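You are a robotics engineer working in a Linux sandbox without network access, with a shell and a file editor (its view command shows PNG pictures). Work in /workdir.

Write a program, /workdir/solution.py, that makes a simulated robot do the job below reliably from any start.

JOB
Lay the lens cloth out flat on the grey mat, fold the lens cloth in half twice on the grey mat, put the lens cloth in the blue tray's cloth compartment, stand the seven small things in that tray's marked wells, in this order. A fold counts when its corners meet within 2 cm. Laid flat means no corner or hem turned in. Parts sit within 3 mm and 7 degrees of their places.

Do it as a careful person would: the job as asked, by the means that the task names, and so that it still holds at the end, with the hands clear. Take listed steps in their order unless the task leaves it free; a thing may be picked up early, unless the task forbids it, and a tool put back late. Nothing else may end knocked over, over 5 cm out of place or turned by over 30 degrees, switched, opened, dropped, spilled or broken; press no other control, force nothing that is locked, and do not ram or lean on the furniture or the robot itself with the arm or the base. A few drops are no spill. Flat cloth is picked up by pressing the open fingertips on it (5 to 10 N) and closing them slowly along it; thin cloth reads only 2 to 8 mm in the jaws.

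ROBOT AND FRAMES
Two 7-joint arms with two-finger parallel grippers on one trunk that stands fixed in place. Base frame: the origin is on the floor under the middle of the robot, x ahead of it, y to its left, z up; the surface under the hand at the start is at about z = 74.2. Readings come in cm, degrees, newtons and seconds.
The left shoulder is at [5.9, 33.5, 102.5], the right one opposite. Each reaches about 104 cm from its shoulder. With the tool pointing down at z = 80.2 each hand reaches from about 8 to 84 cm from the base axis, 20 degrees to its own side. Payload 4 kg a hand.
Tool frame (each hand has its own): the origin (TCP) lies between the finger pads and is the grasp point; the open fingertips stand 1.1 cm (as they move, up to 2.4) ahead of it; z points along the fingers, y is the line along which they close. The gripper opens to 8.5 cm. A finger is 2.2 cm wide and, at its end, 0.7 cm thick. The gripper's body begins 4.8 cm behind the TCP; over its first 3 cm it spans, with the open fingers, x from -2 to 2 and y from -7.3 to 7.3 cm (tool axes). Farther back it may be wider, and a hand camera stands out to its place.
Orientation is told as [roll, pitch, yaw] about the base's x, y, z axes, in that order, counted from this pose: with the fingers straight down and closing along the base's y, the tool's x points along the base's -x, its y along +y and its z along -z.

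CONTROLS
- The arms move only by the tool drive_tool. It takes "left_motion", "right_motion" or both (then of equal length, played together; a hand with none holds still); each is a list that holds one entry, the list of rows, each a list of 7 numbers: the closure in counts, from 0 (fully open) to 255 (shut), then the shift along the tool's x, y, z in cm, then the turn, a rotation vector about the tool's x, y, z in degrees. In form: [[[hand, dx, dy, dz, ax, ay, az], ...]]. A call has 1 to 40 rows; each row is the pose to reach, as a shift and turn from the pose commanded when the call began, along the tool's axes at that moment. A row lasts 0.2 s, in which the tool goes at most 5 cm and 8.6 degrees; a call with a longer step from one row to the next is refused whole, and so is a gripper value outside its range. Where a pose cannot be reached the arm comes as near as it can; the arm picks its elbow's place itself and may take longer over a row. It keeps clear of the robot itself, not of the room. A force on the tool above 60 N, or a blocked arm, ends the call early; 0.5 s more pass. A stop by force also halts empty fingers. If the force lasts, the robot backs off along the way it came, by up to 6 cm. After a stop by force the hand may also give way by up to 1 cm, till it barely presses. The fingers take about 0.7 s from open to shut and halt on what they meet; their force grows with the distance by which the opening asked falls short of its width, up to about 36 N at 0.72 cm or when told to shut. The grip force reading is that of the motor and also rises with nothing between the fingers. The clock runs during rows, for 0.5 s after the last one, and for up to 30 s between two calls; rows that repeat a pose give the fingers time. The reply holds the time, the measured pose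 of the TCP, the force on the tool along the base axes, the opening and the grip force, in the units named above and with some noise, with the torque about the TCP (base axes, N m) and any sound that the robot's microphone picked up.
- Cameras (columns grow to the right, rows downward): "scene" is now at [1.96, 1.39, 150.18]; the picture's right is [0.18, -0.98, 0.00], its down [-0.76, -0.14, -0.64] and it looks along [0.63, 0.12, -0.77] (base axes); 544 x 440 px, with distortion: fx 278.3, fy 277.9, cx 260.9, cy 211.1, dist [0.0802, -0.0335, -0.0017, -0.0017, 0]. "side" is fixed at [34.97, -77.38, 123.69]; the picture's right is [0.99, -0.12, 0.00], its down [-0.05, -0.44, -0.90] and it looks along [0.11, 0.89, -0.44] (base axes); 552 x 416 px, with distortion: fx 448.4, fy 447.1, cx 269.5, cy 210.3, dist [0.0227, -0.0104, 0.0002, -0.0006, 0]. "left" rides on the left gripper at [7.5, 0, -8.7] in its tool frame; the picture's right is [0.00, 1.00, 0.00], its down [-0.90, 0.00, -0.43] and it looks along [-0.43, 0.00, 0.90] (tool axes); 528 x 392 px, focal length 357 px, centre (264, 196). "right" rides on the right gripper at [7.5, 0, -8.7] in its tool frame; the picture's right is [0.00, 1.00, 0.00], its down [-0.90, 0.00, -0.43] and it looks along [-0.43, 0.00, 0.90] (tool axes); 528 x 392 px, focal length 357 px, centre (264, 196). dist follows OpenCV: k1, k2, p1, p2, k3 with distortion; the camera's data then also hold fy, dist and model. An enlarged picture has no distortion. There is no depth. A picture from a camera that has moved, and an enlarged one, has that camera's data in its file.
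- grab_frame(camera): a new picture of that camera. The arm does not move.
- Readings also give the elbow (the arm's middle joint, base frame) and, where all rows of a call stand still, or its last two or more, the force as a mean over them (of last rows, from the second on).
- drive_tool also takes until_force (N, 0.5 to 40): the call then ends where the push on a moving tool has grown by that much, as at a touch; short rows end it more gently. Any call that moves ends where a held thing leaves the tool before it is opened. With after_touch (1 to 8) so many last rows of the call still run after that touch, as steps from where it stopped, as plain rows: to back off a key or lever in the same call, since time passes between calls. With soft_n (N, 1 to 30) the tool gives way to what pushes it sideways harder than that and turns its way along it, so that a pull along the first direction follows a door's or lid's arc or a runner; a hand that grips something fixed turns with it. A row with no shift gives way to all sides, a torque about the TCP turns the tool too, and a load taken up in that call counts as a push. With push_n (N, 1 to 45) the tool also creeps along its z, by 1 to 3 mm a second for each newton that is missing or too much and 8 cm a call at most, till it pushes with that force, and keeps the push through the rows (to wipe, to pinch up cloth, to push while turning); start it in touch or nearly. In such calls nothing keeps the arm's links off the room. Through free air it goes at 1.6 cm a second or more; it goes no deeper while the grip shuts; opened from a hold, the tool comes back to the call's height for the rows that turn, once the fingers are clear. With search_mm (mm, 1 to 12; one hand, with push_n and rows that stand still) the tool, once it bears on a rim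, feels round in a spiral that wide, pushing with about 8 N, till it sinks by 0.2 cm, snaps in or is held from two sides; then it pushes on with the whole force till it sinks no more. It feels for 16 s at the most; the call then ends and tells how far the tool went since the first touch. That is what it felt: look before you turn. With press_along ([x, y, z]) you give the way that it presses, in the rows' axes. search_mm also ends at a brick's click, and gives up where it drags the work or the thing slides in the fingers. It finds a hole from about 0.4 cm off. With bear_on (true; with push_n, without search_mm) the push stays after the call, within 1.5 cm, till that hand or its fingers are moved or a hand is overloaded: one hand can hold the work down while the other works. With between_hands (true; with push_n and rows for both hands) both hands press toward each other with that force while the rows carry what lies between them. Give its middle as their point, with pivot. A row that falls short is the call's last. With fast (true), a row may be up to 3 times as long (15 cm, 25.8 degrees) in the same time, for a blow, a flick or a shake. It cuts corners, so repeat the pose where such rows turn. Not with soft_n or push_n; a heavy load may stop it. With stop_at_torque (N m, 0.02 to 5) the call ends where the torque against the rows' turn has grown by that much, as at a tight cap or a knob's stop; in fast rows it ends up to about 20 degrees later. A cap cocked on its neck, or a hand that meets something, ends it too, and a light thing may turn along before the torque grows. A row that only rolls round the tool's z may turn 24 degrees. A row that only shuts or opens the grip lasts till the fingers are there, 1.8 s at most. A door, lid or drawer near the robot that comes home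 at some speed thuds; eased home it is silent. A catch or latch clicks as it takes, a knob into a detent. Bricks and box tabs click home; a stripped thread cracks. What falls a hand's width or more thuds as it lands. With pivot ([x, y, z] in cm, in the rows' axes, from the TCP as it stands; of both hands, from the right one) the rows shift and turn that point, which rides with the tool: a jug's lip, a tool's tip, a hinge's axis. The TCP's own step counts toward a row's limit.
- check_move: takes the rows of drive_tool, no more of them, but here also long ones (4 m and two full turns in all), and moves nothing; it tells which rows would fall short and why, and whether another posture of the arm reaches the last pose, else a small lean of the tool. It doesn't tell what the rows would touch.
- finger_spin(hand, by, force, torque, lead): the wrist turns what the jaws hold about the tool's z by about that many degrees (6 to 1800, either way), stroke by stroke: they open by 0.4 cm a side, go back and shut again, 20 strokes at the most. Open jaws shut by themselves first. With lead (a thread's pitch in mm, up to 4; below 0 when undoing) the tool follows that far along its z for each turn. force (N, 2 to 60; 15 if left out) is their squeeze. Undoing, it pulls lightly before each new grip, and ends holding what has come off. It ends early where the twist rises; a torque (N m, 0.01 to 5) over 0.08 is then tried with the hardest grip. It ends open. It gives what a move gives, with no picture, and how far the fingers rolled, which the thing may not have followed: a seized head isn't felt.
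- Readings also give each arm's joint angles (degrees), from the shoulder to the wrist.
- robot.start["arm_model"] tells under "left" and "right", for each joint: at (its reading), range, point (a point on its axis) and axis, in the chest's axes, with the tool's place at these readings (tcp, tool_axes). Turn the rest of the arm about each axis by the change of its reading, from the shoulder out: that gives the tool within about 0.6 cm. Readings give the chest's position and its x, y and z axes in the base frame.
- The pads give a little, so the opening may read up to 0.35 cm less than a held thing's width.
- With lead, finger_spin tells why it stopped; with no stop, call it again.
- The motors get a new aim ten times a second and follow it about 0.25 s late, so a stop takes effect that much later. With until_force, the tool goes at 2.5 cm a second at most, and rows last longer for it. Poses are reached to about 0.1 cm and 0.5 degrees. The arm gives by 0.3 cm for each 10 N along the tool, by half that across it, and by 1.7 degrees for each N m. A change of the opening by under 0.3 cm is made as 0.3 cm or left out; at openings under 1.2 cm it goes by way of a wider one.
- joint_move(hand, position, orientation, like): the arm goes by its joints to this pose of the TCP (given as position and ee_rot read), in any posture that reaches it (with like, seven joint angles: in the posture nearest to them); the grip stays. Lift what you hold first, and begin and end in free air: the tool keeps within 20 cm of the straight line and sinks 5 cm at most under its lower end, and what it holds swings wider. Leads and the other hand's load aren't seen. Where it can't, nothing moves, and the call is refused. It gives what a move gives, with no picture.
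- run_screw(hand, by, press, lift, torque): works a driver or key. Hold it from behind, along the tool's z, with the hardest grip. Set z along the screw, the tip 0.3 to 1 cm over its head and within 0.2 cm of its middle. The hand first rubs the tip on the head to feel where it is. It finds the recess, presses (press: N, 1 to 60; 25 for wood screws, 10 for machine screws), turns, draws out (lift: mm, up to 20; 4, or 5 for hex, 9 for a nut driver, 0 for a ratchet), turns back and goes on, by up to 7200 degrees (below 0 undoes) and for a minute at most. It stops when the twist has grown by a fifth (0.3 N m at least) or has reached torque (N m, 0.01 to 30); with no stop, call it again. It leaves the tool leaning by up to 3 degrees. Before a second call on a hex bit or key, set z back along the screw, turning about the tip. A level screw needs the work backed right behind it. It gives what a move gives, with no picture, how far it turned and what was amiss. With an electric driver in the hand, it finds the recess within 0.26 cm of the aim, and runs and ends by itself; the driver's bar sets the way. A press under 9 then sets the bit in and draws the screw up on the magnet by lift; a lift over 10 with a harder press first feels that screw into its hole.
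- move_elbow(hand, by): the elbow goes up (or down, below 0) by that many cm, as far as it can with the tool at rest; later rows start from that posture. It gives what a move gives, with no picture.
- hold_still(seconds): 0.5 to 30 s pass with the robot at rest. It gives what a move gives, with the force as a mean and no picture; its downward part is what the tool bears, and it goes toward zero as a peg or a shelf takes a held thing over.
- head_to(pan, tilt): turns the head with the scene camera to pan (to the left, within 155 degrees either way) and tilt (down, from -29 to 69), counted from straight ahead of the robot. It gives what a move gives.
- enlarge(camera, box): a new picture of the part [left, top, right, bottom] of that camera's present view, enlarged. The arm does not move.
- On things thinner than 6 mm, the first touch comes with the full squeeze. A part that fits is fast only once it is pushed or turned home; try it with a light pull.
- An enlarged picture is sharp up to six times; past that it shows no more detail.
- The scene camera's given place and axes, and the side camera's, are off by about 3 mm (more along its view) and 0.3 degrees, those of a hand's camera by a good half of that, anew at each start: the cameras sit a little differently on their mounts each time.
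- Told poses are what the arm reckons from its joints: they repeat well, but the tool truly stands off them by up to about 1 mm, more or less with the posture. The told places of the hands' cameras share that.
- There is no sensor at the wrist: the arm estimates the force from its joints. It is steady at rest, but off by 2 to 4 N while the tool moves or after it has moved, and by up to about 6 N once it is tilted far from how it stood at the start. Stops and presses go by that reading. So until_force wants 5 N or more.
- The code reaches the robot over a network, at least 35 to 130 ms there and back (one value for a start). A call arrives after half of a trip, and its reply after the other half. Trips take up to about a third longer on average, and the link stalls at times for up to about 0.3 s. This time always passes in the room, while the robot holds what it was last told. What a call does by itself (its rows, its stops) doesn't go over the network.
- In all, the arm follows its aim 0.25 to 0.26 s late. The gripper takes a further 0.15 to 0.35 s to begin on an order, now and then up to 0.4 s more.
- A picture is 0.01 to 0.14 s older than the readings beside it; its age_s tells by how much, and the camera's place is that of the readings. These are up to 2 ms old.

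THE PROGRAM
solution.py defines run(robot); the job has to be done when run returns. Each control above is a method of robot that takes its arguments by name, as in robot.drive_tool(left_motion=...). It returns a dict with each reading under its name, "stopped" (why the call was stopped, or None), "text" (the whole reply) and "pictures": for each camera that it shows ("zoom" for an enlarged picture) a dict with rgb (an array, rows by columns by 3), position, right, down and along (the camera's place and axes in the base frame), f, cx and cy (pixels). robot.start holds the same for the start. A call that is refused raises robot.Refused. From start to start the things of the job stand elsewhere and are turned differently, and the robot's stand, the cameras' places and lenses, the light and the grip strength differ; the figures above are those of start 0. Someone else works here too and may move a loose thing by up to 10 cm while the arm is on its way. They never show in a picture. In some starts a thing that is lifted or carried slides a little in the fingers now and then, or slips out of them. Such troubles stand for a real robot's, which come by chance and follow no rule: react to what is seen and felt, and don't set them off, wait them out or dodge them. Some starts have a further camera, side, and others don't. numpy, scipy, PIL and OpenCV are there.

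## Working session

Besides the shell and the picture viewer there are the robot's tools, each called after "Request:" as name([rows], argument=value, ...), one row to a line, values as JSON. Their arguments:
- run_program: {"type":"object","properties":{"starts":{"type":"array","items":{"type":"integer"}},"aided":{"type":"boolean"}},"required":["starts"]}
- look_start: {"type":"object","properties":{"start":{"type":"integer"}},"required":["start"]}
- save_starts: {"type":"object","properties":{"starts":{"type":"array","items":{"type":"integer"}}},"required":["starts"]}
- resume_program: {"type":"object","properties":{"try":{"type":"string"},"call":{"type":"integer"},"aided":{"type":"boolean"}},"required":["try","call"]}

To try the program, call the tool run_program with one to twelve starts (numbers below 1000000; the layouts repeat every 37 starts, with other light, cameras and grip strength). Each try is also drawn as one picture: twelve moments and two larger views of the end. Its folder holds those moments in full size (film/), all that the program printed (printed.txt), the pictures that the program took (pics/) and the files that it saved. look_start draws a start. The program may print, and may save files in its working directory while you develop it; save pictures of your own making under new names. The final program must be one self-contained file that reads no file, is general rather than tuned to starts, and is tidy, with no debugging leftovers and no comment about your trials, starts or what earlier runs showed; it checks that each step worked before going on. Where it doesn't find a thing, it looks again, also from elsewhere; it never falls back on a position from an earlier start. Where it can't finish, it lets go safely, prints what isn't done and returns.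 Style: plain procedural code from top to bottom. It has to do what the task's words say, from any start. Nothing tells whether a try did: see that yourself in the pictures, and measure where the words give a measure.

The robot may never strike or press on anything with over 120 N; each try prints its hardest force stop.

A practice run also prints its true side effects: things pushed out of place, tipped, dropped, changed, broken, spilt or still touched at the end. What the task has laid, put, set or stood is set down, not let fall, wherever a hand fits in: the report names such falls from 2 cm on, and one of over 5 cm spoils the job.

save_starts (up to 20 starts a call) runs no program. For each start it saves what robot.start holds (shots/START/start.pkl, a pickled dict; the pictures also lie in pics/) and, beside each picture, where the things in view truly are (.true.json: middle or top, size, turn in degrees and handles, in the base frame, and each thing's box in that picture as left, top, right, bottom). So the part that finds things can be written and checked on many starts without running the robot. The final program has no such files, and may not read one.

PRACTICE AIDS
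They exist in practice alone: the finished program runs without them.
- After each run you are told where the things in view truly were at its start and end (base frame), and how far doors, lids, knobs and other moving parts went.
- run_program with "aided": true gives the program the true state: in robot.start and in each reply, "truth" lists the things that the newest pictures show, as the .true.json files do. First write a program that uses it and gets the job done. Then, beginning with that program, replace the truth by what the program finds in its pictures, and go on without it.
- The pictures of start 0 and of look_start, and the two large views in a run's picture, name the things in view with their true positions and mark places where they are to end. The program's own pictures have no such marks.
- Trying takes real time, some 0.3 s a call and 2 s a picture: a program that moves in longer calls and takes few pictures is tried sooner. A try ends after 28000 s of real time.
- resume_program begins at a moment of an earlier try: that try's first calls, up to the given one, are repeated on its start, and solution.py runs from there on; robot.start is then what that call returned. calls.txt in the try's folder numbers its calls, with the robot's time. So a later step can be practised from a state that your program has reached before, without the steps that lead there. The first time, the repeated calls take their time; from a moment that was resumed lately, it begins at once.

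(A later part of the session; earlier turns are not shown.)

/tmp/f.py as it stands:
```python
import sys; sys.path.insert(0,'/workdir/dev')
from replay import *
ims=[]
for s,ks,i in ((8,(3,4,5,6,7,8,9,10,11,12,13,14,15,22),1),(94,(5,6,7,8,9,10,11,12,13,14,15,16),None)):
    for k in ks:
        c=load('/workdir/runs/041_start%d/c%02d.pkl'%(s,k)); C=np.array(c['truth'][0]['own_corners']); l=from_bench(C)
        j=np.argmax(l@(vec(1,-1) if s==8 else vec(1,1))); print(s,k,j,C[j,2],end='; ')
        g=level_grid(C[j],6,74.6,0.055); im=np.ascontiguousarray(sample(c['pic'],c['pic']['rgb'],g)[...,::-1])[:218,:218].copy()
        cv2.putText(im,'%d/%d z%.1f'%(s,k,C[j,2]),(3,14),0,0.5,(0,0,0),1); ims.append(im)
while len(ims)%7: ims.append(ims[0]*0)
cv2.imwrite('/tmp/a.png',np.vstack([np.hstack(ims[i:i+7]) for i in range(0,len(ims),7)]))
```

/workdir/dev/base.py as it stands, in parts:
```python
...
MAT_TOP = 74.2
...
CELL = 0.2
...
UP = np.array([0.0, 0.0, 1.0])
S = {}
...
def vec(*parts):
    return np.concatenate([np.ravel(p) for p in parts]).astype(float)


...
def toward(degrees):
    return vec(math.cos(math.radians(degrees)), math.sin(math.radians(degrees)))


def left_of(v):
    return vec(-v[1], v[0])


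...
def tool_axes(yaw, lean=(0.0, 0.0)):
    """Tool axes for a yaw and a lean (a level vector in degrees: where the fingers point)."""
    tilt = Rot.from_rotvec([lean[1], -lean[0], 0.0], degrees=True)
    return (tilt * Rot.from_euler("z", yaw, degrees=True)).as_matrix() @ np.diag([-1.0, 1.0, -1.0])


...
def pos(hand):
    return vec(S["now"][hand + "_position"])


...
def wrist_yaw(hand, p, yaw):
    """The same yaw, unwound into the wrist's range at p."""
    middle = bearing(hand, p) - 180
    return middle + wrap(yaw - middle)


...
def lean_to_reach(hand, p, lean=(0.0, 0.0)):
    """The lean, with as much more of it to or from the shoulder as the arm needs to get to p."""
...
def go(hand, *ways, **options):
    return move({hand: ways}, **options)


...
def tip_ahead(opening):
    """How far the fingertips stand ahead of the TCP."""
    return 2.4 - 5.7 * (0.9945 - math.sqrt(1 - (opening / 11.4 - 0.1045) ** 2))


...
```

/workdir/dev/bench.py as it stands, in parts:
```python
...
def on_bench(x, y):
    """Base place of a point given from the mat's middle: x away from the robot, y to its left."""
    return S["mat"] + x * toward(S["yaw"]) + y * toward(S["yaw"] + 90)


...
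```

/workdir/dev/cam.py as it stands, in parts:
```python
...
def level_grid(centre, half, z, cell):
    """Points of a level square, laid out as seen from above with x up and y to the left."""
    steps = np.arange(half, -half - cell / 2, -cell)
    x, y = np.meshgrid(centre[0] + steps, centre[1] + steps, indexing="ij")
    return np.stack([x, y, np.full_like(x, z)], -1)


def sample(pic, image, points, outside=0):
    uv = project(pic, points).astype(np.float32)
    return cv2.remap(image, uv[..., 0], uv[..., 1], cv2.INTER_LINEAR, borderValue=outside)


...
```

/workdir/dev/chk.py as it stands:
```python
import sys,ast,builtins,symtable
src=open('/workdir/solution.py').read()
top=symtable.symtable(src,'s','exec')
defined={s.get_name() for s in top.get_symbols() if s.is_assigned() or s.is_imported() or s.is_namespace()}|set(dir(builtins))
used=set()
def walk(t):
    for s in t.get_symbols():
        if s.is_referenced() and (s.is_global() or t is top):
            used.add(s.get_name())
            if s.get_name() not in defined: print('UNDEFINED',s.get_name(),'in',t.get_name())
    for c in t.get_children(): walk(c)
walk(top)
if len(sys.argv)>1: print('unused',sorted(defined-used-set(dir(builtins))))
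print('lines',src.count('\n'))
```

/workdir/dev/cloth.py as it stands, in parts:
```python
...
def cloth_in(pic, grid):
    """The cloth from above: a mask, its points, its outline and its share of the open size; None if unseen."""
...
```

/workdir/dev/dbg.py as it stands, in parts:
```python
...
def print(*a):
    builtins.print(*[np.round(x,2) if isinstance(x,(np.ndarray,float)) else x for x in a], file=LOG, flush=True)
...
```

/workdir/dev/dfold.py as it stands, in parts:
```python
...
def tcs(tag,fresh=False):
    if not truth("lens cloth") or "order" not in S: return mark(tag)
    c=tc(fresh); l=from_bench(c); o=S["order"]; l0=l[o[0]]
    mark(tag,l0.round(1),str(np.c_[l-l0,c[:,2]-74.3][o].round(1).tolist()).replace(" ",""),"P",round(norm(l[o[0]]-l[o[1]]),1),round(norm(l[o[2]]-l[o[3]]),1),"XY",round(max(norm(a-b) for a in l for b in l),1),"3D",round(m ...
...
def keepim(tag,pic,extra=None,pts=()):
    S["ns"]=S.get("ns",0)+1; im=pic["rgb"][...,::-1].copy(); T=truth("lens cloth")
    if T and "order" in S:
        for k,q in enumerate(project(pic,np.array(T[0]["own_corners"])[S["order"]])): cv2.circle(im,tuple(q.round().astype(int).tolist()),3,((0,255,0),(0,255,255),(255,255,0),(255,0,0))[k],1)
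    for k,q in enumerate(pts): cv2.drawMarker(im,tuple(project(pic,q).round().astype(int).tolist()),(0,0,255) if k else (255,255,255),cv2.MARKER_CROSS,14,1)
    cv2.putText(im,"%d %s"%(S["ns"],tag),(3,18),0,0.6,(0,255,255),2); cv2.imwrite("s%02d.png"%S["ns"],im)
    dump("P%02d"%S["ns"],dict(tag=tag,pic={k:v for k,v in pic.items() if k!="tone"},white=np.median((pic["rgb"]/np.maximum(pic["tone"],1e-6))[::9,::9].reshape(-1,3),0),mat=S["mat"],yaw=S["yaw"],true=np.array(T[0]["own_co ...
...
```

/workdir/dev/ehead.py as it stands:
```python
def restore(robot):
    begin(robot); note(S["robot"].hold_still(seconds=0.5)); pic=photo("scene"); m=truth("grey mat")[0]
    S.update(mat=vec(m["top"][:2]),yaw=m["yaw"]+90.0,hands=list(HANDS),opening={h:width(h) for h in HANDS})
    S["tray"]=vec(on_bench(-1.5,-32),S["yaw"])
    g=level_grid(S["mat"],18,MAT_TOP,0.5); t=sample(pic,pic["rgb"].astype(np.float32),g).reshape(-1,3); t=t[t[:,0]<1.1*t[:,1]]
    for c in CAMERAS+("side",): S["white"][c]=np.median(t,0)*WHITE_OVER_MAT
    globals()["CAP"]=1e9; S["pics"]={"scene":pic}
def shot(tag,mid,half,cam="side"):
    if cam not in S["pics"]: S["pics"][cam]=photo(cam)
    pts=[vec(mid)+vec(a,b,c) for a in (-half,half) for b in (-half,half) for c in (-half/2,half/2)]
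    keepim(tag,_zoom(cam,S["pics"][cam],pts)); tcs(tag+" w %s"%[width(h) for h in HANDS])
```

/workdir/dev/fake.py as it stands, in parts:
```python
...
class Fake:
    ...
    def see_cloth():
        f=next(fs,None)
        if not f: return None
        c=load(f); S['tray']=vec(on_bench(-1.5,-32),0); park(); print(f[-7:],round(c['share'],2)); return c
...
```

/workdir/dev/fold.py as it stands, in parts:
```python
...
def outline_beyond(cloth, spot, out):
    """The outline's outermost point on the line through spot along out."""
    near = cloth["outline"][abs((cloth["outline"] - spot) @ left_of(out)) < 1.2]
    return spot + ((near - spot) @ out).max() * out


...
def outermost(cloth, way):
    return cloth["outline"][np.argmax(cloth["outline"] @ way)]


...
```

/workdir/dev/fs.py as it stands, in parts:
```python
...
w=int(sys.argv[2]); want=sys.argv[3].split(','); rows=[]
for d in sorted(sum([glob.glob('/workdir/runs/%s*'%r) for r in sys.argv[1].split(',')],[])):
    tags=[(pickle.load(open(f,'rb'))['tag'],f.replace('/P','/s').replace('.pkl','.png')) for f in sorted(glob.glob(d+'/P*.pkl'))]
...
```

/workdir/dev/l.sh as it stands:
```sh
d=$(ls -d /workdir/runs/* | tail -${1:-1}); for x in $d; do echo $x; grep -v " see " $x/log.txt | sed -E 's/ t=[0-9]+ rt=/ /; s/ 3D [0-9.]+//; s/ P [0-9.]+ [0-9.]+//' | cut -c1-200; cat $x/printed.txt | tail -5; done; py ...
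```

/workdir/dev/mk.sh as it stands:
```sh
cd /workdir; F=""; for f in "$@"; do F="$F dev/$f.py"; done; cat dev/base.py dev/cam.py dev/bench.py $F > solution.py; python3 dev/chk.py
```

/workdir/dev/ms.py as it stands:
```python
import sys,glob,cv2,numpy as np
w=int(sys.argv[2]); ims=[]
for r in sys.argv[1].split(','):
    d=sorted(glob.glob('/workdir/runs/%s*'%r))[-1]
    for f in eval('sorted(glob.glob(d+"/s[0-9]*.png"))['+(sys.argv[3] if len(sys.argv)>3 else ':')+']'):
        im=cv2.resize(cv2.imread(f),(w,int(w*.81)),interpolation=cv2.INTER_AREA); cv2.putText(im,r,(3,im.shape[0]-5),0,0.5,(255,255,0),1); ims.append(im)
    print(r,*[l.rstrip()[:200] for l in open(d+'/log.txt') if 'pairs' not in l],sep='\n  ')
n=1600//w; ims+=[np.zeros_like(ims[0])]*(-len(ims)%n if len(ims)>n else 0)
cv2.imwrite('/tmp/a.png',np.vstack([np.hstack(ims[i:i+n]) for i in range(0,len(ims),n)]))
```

Request:
resume_program(try="066_start40", call=124, aided=true)

```text
start 40: the program crashed; ended at 290 s after 17 calls; force stops 0; side effects: none; picture: runs/080_start40/film.png
truly, at the start (base frame, cm): lens cloth middle [67.0, 28.2, 75.9], its own corners [[61.4, 36.9, 74.1], [68.5, 30.5, 74.1], [72.9, 15.4, 74.1], [63.7, 25.0, 76.2]], 20% lying open; grey mat top [51.5, -5.5, 74.2], turned -90.0 degrees; blue tray's cloth compartment top [44.8, -37.5, 74.4], turned -90.0 degrees; air blower middle [49.9, 32.1, 79.2], turned -85.0 degrees; lens fluid bottle middle [42.6, 27.9, 78.6], turned -23.0 degrees; swab tube middle [37.2, 18.6, 78.5], turned -102.0 degrees; pen torch middle [35.2, 23.0, 78.1], turned -118.0 degrees; lens brush middle [44.2, 23.0, 78.4], turned -74.0 degrees; cover glass box middle [48.1, 17.1, 76.5], turned -14.0 degrees; cover glass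 box middle [37.0, 38.6, 76.5], turned 97.0 degrees
truly, at the end (base frame, cm): lens cloth middle [46.8, 0.4, 74.8], its own corners [[45.1, -13.6, 74.4], [44.4, -13.2, 74.3], [38.5, 10.6, 74.3], [38.0, 9.9, 74.3]], 38% lying open; grey mat top [51.5, -5.5, 74.2], turned -90.0 degrees; blue tray's cloth compartment top [44.8, -37.5, 74.4], turned -90.0 degrees; air blower middle [49.9, 32.1, 79.2], turned -85.0 degrees; lens fluid bottle middle [42.6, 27.9, 78.6], turned -23.0 degrees; swab tube middle [37.2, 18.6, 78.5], turned -102.0 degrees; pen torch middle [35.2, 23.0, 78.1], turned -118.0 degrees; lens brush middle [44.2, 23.0, 78.4], turned -74.0 degrees; cover glass box middle [48.1, 17.1, 76.5], turned -14.0 degrees; cover glass box middle [37.0, 38.6, 76.5], turned 97.0 degrees; lens care tray middle [50.0, -37.5, 75.7], turned -90.0 degrees
Traceback (most recent call last):
  File "solution.py", line 1829, in run
    c=see_cloth(); keepim("after",c["pic"]); print("depths",depths(c)); tcs("after"); shot("side",vec(end-4*l,75),8)
                                                            ~~~~~~^^^
  File "solution.py", line 1812, in depths
    return vec([ (outline_beyond(c,m+k*l,a)-outline_beyond(c,m+k*l,-a))@a for k in (13.3,10,5,0,-5,-10,-13.3)])
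                  ~~~~~~~~~~~~~~^^^^^^^^^^^
  File "solution.py", line 1410, in outline_beyond
    return spot + ((near - spot) @ out).max() * out
                  ~~~~~~~~~~~~~~~~~~~~~~~~~^^
ValueError: zero-size array to reduction operation maximum which has no identity
```

```bash
cd /workdir; sh dev/l.sh 1 400
```

```text
/workdir/runs/080_start40
   settle right
depths [14.2 14.  14.2 14.6 14.8 14.8 14.6]
#6 9 before [-13.1 -14.3] [[0.0,0.0,0.0],[-0.2,0.9,0.0],[0.1,30.4,0.0],[-0.3,29.7,0.0]] XY 30.4 top 76.7
#8 10 side w [2.96, 3.0] [-13.1 -14.3] [[0.0,0.0,0.0],[-0.2,0.9,0.0],[0.1,30.4,0.0],[-0.3,29.7,0.0]] XY 30.4 top 76.7
#13 47 end w [0.0, 3.0] [-6.4 -8.1] [[0.0,0.0,0.1],[-0.7,0.4,0.0],[-6.6,24.2,0.0],[-7.1,23.5,0.0]] XY 25.1 top 77.5
    return spot + ((near - spot) @ out).max() * out
                  ~~~~~~~~~~~~~~~~~~~~~~~~~^^
    return umr_maximum(a, axis, None, out, keepdims, initial, where)
ValueError: zero-size array to reduction operation maximum which has no identity
```

View /tmp/a.png

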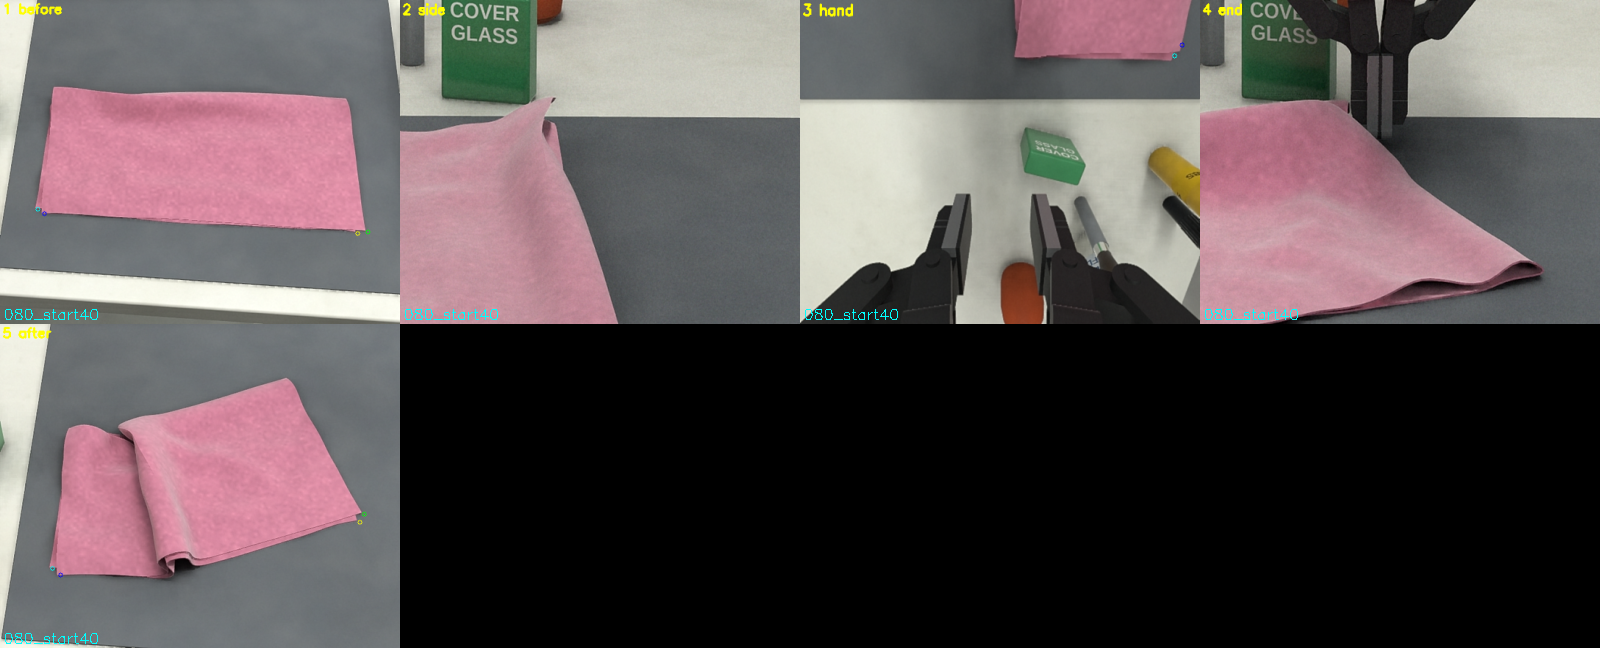

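```bash
cd /workdir; cat > dev/e57.py <<'EOF'
def depths(c):
    m=c["middle"]; a=toward(S["yaw"]); l=left_of(a)
    return vec([ (outline_beyond(c,m+k*l,a)-outline_beyond(c,m+k*l,-a))@a for k in (13.3,10,5,0,-5,-10,-13.3)])
def tips_at(h,xy,yaw,lean,opening,height):
    lean=lean_to_reach(h,vec(xy,77.5),lean)
    return vec(xy,MAT_TOP+height+np.abs(tool_axes(yaw,lean)[2])@(1.0,opening/2+0.65,tip_ahead(opening)))
def run(robot):
    restore(robot); S["order"]=[0,1,2,3]; S["gaze"]=on_bench(0,8)-S["eye"]
    c=see_cloth(); print("depths",depths(c)); tcs("before")
    a=toward(S["yaw"]); l=left_of(a); h="left"
    hem=outline_beyond(c,c["middle"]+13.0*l,-a)
    p=vec(hem,80)
    yaw=wrist_yaw(h,p,S["yaw"]-90)
    at=lambda d,z: tips_at(h,hem+d*a,yaw,(0,0),0,z)
    go(h,dict(p=vec(hem+10*a,88),yaw=yaw,opening=0),dict(p=at(10.8,2.0),step=2),rest=1); shot("a",vec(hem+13*a,75),6)
    go(h,dict(p=at(12.5,1.9),step=1),dict(p=at(13.5,1.2),step=0.8),rest=1); shot("b",vec(hem+13*a,75),6)
    go(h,dict(p=at(13.9,0.3),step=0.8),rest=2); shot("c",vec(hem+13*a,75),6)
    go(h,dict(p=pos(h)+10*UP),rest=2); shot("d",vec(hem+13*a,75),6)
    c=see_cloth(); keepim("after",c["pic"]); print("depths",depths(c)); tcs("after")
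EOF
sh dev/mk.sh see things cloth fold main dbg dcloth dfold ehead e57
```

```text
lines 1828
```

Request:
resume_program(try="066_start40", call=124, aided=true)

```text
start 40: the program ran to its end; ended at 281 s after 18 calls; force stops 0; side effects: none; picture: runs/081_start40/film.png
truly, at the start (base frame, cm): lens cloth middle [67.0, 28.2, 75.9], its own corners [[61.4, 36.9, 74.1], [68.5, 30.5, 74.1], [72.9, 15.4, 74.1], [63.7, 25.0, 76.2]], 20% lying open; grey mat top [51.5, -5.5, 74.2], turned -90.0 degrees; blue tray's cloth compartment top [44.8, -37.5, 74.4], turned -90.0 degrees; air blower middle [49.9, 32.1, 79.2], turned -85.0 degrees; lens fluid bottle middle [42.6, 27.9, 78.6], turned -23.0 degrees; swab tube middle [37.2, 18.6, 78.5], turned -102.0 degrees; pen torch middle [35.2, 23.0, 78.1], turned -118.0 degrees; lens brush middle [44.2, 23.0, 78.4], turned -74.0 degrees; cover glass box middle [48.1, 17.1, 76.5], turned -14.0 degrees; cover glass box middle [37.0, 38.6, 76.5], turned 97.0 degrees
truly, at the end (base frame, cm): lens cloth middle [45.2, -4.5, 74.5], its own corners [[38.4, -19.7, 74.3], [38.2, -18.8, 74.3], [38.5, 10.6, 74.3], [38.6, 10.1, 74.4]], 48% lying open; grey mat top [51.5, -5.5, 74.2], turned -90.0 degrees; blue tray's cloth compartment top [44.8, -37.5, 74.4], turned -90.0 degrees; air blower middle [49.9, 32.1, 79.2], turned -85.0 degrees; lens fluid bottle middle [42.6, 27.9, 78.6], turned -23.0 degrees; swab tube middle [37.2, 18.6, 78.5], turned -102.0 degrees; pen torch middle [35.2, 23.0, 78.1], turned -118.0 degrees; lens brush middle [44.2, 23.0, 78.4], turned -74.0 degrees; cover glass box middle [48.1, 17.1, 76.5], turned -14.0 degrees; cover glass box middle [37.0, 38.6, 76.5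], turned 97.0 degrees; lens care tray middle [50.0, -37.5, 75.7], turned -90.0 degrees
```

```bash
cd /workdir; sh dev/l.sh 1 400
```

```text
/workdir/runs/081_start40
   settle right
depths [14.2 14.  14.2 14.6 14.6 14.8 14.6]
#6 8 before [-13.1 -14.3] [[0.0,0.0,0.0],[-0.2,0.9,0.0],[0.1,30.4,0.0],[-0.3,29.7,0.0]] XY 30.4 top 76.7
#9 15 a w [0.0, 3.0] [-13.1 -14.3] [[0.0,0.0,0.0],[-0.2,0.9,0.0],[0.1,30.4,0.0],[-0.3,29.7,0.0]] XY 30.4 top 76.7
#11 21 b w [0.0, 3.0] [-13.1 -14.3] [[0.0,0.0,0.0],[-0.2,1.0,0.0],[0.1,30.4,0.0],[-0.3,29.8,0.0]] XY 30.4 top 76.7
#13 28 c w [0.0, 3.0] [-13.1 -14.2] [[0.0,0.0,0.0],[-0.2,0.9,0.0],[0.1,30.3,0.0],[0.3,29.9,0.1]] XY 30.3 top 76.6
#15 34 d w [0.0, 3.0] [-13.1 -14.2] [[0.0,0.0,0.0],[-0.2,0.9,0.0],[0.1,30.3,0.0],[0.2,29.8,0.1]] XY 30.3 top 76.7
depths [14.  14.  14.4 14.8 14.6 14.6 14.6]
#18 39 after [-13.1 -14.2] [[0.0,0.0,0.0],[-0.2,0.9,0.0],[0.1,30.3,0.0],[0.2,29.8,0.1]] XY 30.3 top 76.7
```

View /tmp/a.png

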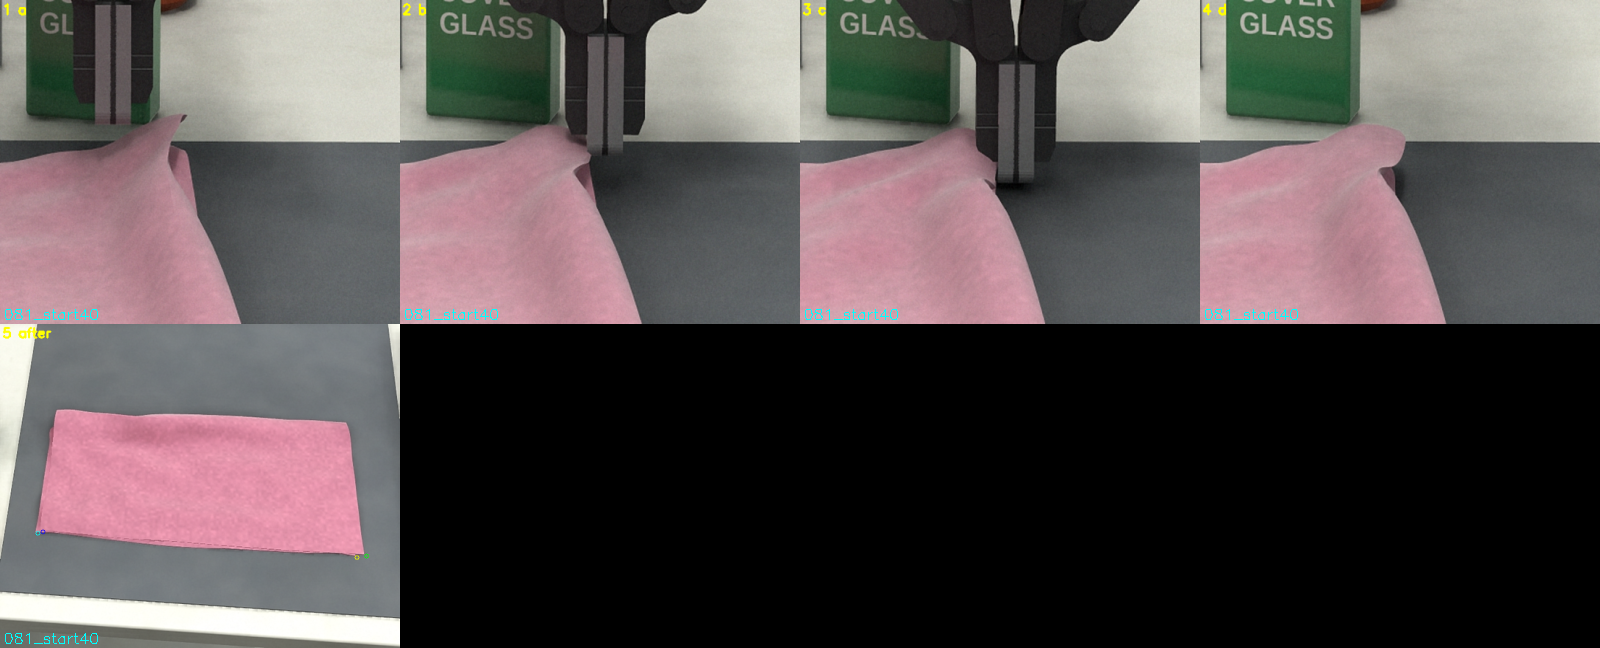

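```bash
cd /workdir; cp dev/fold_071.py /tmp/f71.py; cat dev/lib.py; python3 dev/t_f2.py; cat > dev/e57.py <<'EOF'
def depths(c):
    m=c["middle"]; a=toward(S["yaw"]); l=left_of(a)
    return vec([ (outline_beyond(c,m+k*l,a)-outline_beyond(c,m+k*l,-a))@a for k in (13.3,10,5,0,-5,-10,-13.3)])
def tips_at(h,xy,yaw,lean,opening,height):
    lean=lean_to_reach(h,vec(xy,77.5),lean)
    return vec(xy,MAT_TOP+height+np.abs(tool_axes(yaw,lean)[2])@(1.0,opening/2+0.65,tip_ahead(opening)))
def run(robot):
    restore(robot); S["order"]=[0,1,2,3]; S["gaze"]=on_bench(0,8)-S["eye"]
    c=see_cloth(); print("depths",depths(c)); tcs("before")
    a=toward(S["yaw"]); l=left_of(a); h="left"
    hem=outline_beyond(c,c["middle"]+12.5*l,-a)
    p=vec(hem,80)
    yaw=wrist_yaw(h,p,S["yaw"])
    at=lambda d,z: tips_at(h,hem+d*a,yaw,(0,0),0,z)
    go(h,dict(p=vec(hem+10*a,88),yaw=yaw,opening=0),dict(p=at(11.0,3.0),step=2),dict(p=at(11.5,1.6),step=1),rest=1); shot("a",vec(hem+13*a,75),6)
    go(h,dict(p=at(12.7,0.25),step=0.7),rest=2); shot("c",vec(hem+13*a,75),6)
    go(h,dict(p=pos(h)+10*UP),rest=2); shot("d",vec(hem+13*a,75),6)
    c=see_cloth(); keepim("after",c["pic"]); print("depths",depths(c)); tcs("after")
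EOF
sh dev/mk.sh see things cloth fold main dbg dcloth dfold ehead e57
```

```text
import os
for _f in ("base","cam","bench","see","things","cloth","fold","main"):
    _p=f"/workdir/dev/{_f}.py"
    if os.path.exists(_p): exec(compile(open(_p).read(),_p,"exec"))
071_start384 side mid [0.  0.1 0.2 0.2] ends 0.4 depth [14.5 14.8] pm -0.1 | dx,dy [-0.1  0.8] PR [-0.4 -0.7] PL [0.2 0.3]
071_start385 side mid [0.  0.1 0.2 0.4] ends 0.5 depth [13.6 15. ] pm -0.2 | dx,dy [-2.5  0.7] PR [ 0.6 -0.5] PL [0.1 0.1]
071_start386 side mid [-0.1 -0.  -0.   0. ] ends 0.2 depth [15.3 14.9] pm 0.1 | dx,dy [-0.7 -0. ] PR [ 0.8 -0.4] PL [ 0.3 -0.8]
071_start387 side mid [0.1 0.2 0.2 0.3] ends 0.2 depth [14.3 14.7] pm 0.1 | dx,dy [0.  0.3] PR [-0.5 -0.6] PL [ 2.4 -0.9]
071_start389 side mid [0.3 0.2 0.2 0.3] ends 0.5 depth [13.6 15. ] pm -0.1 | dx,dy [-1.8  0.7] PR [ 0.5 -0.5] PL [0.2 0.1]
071_start391 side mid [-0.1  0.   0.1  0.1] ends 0.1 depth [13.9 14.7] pm -0.2 | dx,dy [0.2 0.9] PR [ 0.  -0.5] PL [1.  0.4]
071_start392 side mid [-0.   0.   0.1 -0. ] ends 0.1 depth [13.1 15.1] pm 0.0 | dx,dy [-1.7  1.2] PR [-0.6 -0.7] PL [ 0.  -0.4]
071_start393 side mid [0.2 0.2 0.3 0.3] ends 0.1 depth [14.6 14.6] pm 0.2 | dx,dy [-0.5  0.4] PR [ 1.3 -0.3] PL [0.7 0.2]
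071_start393 side mid [0.2 0.2 0.3 0.4] ends 0.5 depth [13. 15.] pm 0.2 | dx,dy [-1.1  1.6] PR [ 2.1 -1.3] PL [-0.5 -0.2]
071_start394 side mid [-0.1  0.1  0.1  0.1] ends -0.1 depth [13.2 14.8] pm -0.1 | dx,dy [-2.3  1.1] PR [ 1.8 -0.9] PL [2.7 0.7]
071_start394 side mid [-0.  -0.1 -0.2 -0.2] ends -0.4 depth [15.2 14.8] pm -0.2 | dx,dy [0.3 0.8] PR [-0.2 -1. ] PL [0. 0.]
lines 1827
```

Request:
resume_program(try="066_start40", call=124, aided=true)

```text
start 40: the program ran to its end; ended at 291 s after 17 calls; force stops 0; side effects: none; picture: runs/082_start40/film.png
truly, at the start (base frame, cm): lens cloth middle [67.0, 28.2, 75.9], its own corners [[61.4, 36.9, 74.1], [68.5, 30.5, 74.1], [72.9, 15.4, 74.1], [63.7, 25.0, 76.2]], 20% lying open; grey mat top [51.5, -5.5, 74.2], turned -90.0 degrees; blue tray's cloth compartment top [44.8, -37.5, 74.4], turned -90.0 degrees; air blower middle [49.9, 32.1, 79.2], turned -85.0 degrees; lens fluid bottle middle [42.6, 27.9, 78.6], turned -23.0 degrees; swab tube middle [37.2, 18.6, 78.5], turned -102.0 degrees; pen torch middle [35.2, 23.0, 78.1], turned -118.0 degrees; lens brush middle [44.2, 23.0, 78.4], turned -74.0 degrees; cover glass box middle [48.1, 17.1, 76.5], turned -14.0 degrees; cover glass box middle [37.0, 38.6, 76.5], turned 97.0 degrees
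truly, at the end (base frame, cm): lens cloth middle [45.3, -4.4, 74.5], its own corners [[38.5, -19.4, 74.3], [38.2, -18.8, 74.3], [38.5, 10.6, 74.3], [38.8, 10.3, 74.4]], 49% lying open; grey mat top [51.5, -5.5, 74.2], turned -90.0 degrees; blue tray's cloth compartment top [44.8, -37.5, 74.4], turned -90.0 degrees; air blower middle [49.9, 32.1, 79.2], turned -85.0 degrees; lens fluid bottle middle [42.6, 27.9, 78.6], turned -23.0 degrees; swab tube middle [37.2, 18.6, 78.5], turned -102.0 degrees; pen torch middle [35.2, 23.0, 78.1], turned -118.0 degrees; lens brush middle [44.2, 23.0, 78.4], turned -74.0 degrees; cover glass box middle [48.1, 17.1, 76.5], turned -14.0 degrees; cover glass box middle [37.0, 38.6, 76.5], turned 97.0 degrees; lens care tray middle [50.0, -37.5, 75.7], turned -90.0 degrees
```

```bash
cd /workdir; sh dev/l.sh 1 400
```

```text
/workdir/runs/082_start40
   settle right
depths [14.2 14.  14.2 14.6 14.6 14.8 14.6]
#6 8 before [-13.1 -14.3] [[0.0,0.0,0.0],[-0.2,0.9,0.0],[0.1,30.4,0.0],[-0.3,29.7,0.0]] XY 30.4 top 76.7
#10 27 a w [0.0, 3.0] [-13.1 -14.3] [[0.0,0.0,0.0],[-0.2,1.0,0.0],[0.1,30.4,0.0],[-0.3,29.7,0.0]] XY 30.4 top 76.7
#12 35 c w [0.0, 3.0] [-13.  -13.9] [[0.0,0.0,0.0],[-0.3,0.6,0.0],[0.0,30.0,0.0],[0.3,29.7,0.1]] XY 30.0 top 76.5
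#14 43 d w [0.0, 3.0] [-13.  -13.9] [[0.0,0.0,0.0],[-0.3,0.6,0.0],[0.0,30.0,0.0],[0.3,29.7,0.1]] XY 30.0 top 76.8
depths [14.2 14.2 14.6 14.8 14.8 14.8 14.6]
#17 55 after [-13.  -13.9] [[0.0,0.0,0.0],[-0.3,0.6,0.0],[0.0,30.0,0.0],[0.3,29.7,0.1]] XY 30.0 top 76.8
```

View /tmp/a.png

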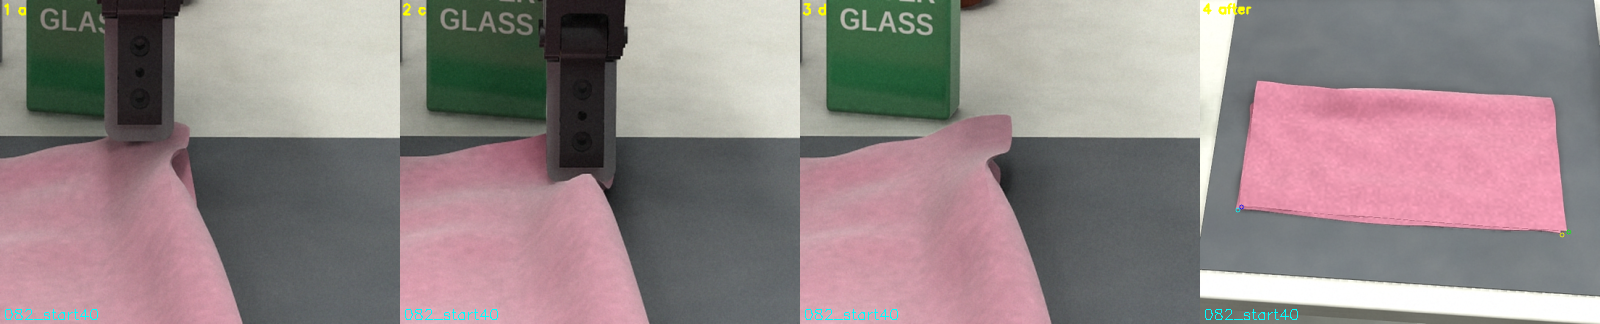

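```bash
cd /workdir; cat > dev/t_f1.py <<'EOF'
exec(open('dev/lib.py').read())
import glob,pickle,sys
def load(f):
    P=pickle.load(open(f,'rb')); S.update(mat=P['mat'],yaw=P['yaw']); pic=dict(P['pic']); pic['tone']=(pic['rgb']/P['white']).astype(np.float32); P['pic']=pic; return P
ims=[]
for d in sorted(sum([glob.glob('runs/%s*'%a) for a in sys.argv[1:]],[])):
    for f in sorted(glob.glob(d+'/P*.pkl')):
        P=load(f)
        if P['tag']=='fold1' and P['true'] is not None:
            T=P['true'][:,:2]; a=toward(S['yaw']); l=left_of(a)
            g=level_grid(T.mean(0)+7*a,18,MAT_TOP+.2,0.1); im=sample(P['pic'],P['pic']['rgb'],g)[70:290].copy()
            c=cloth_in(P['pic'],level_grid(T.mean(0)+7*a,20,MAT_TOP+.2,CELL)); m=T.mean(0)
            dep=[(outermost(c,a+s*l)-m)@a for s in (1,-1)]
            cv2.putText(im,"%s m(%.0f,%.0f) %.1f %.1f"%(d[-3:],*S['mat'],*dep),(3,14),0,0.5,(255,255,0),1); ims.append(im)
while len(ims)%5: ims.append(ims[0]*0)
cv2.imwrite('/tmp/a.png',np.vstack([np.hstack(ims[i:i+5]) for i in range(0,len(ims),5)])[...,::-1])
EOF
python3 dev/t_f1.py 069 071 075
```

```text
(no output)
```

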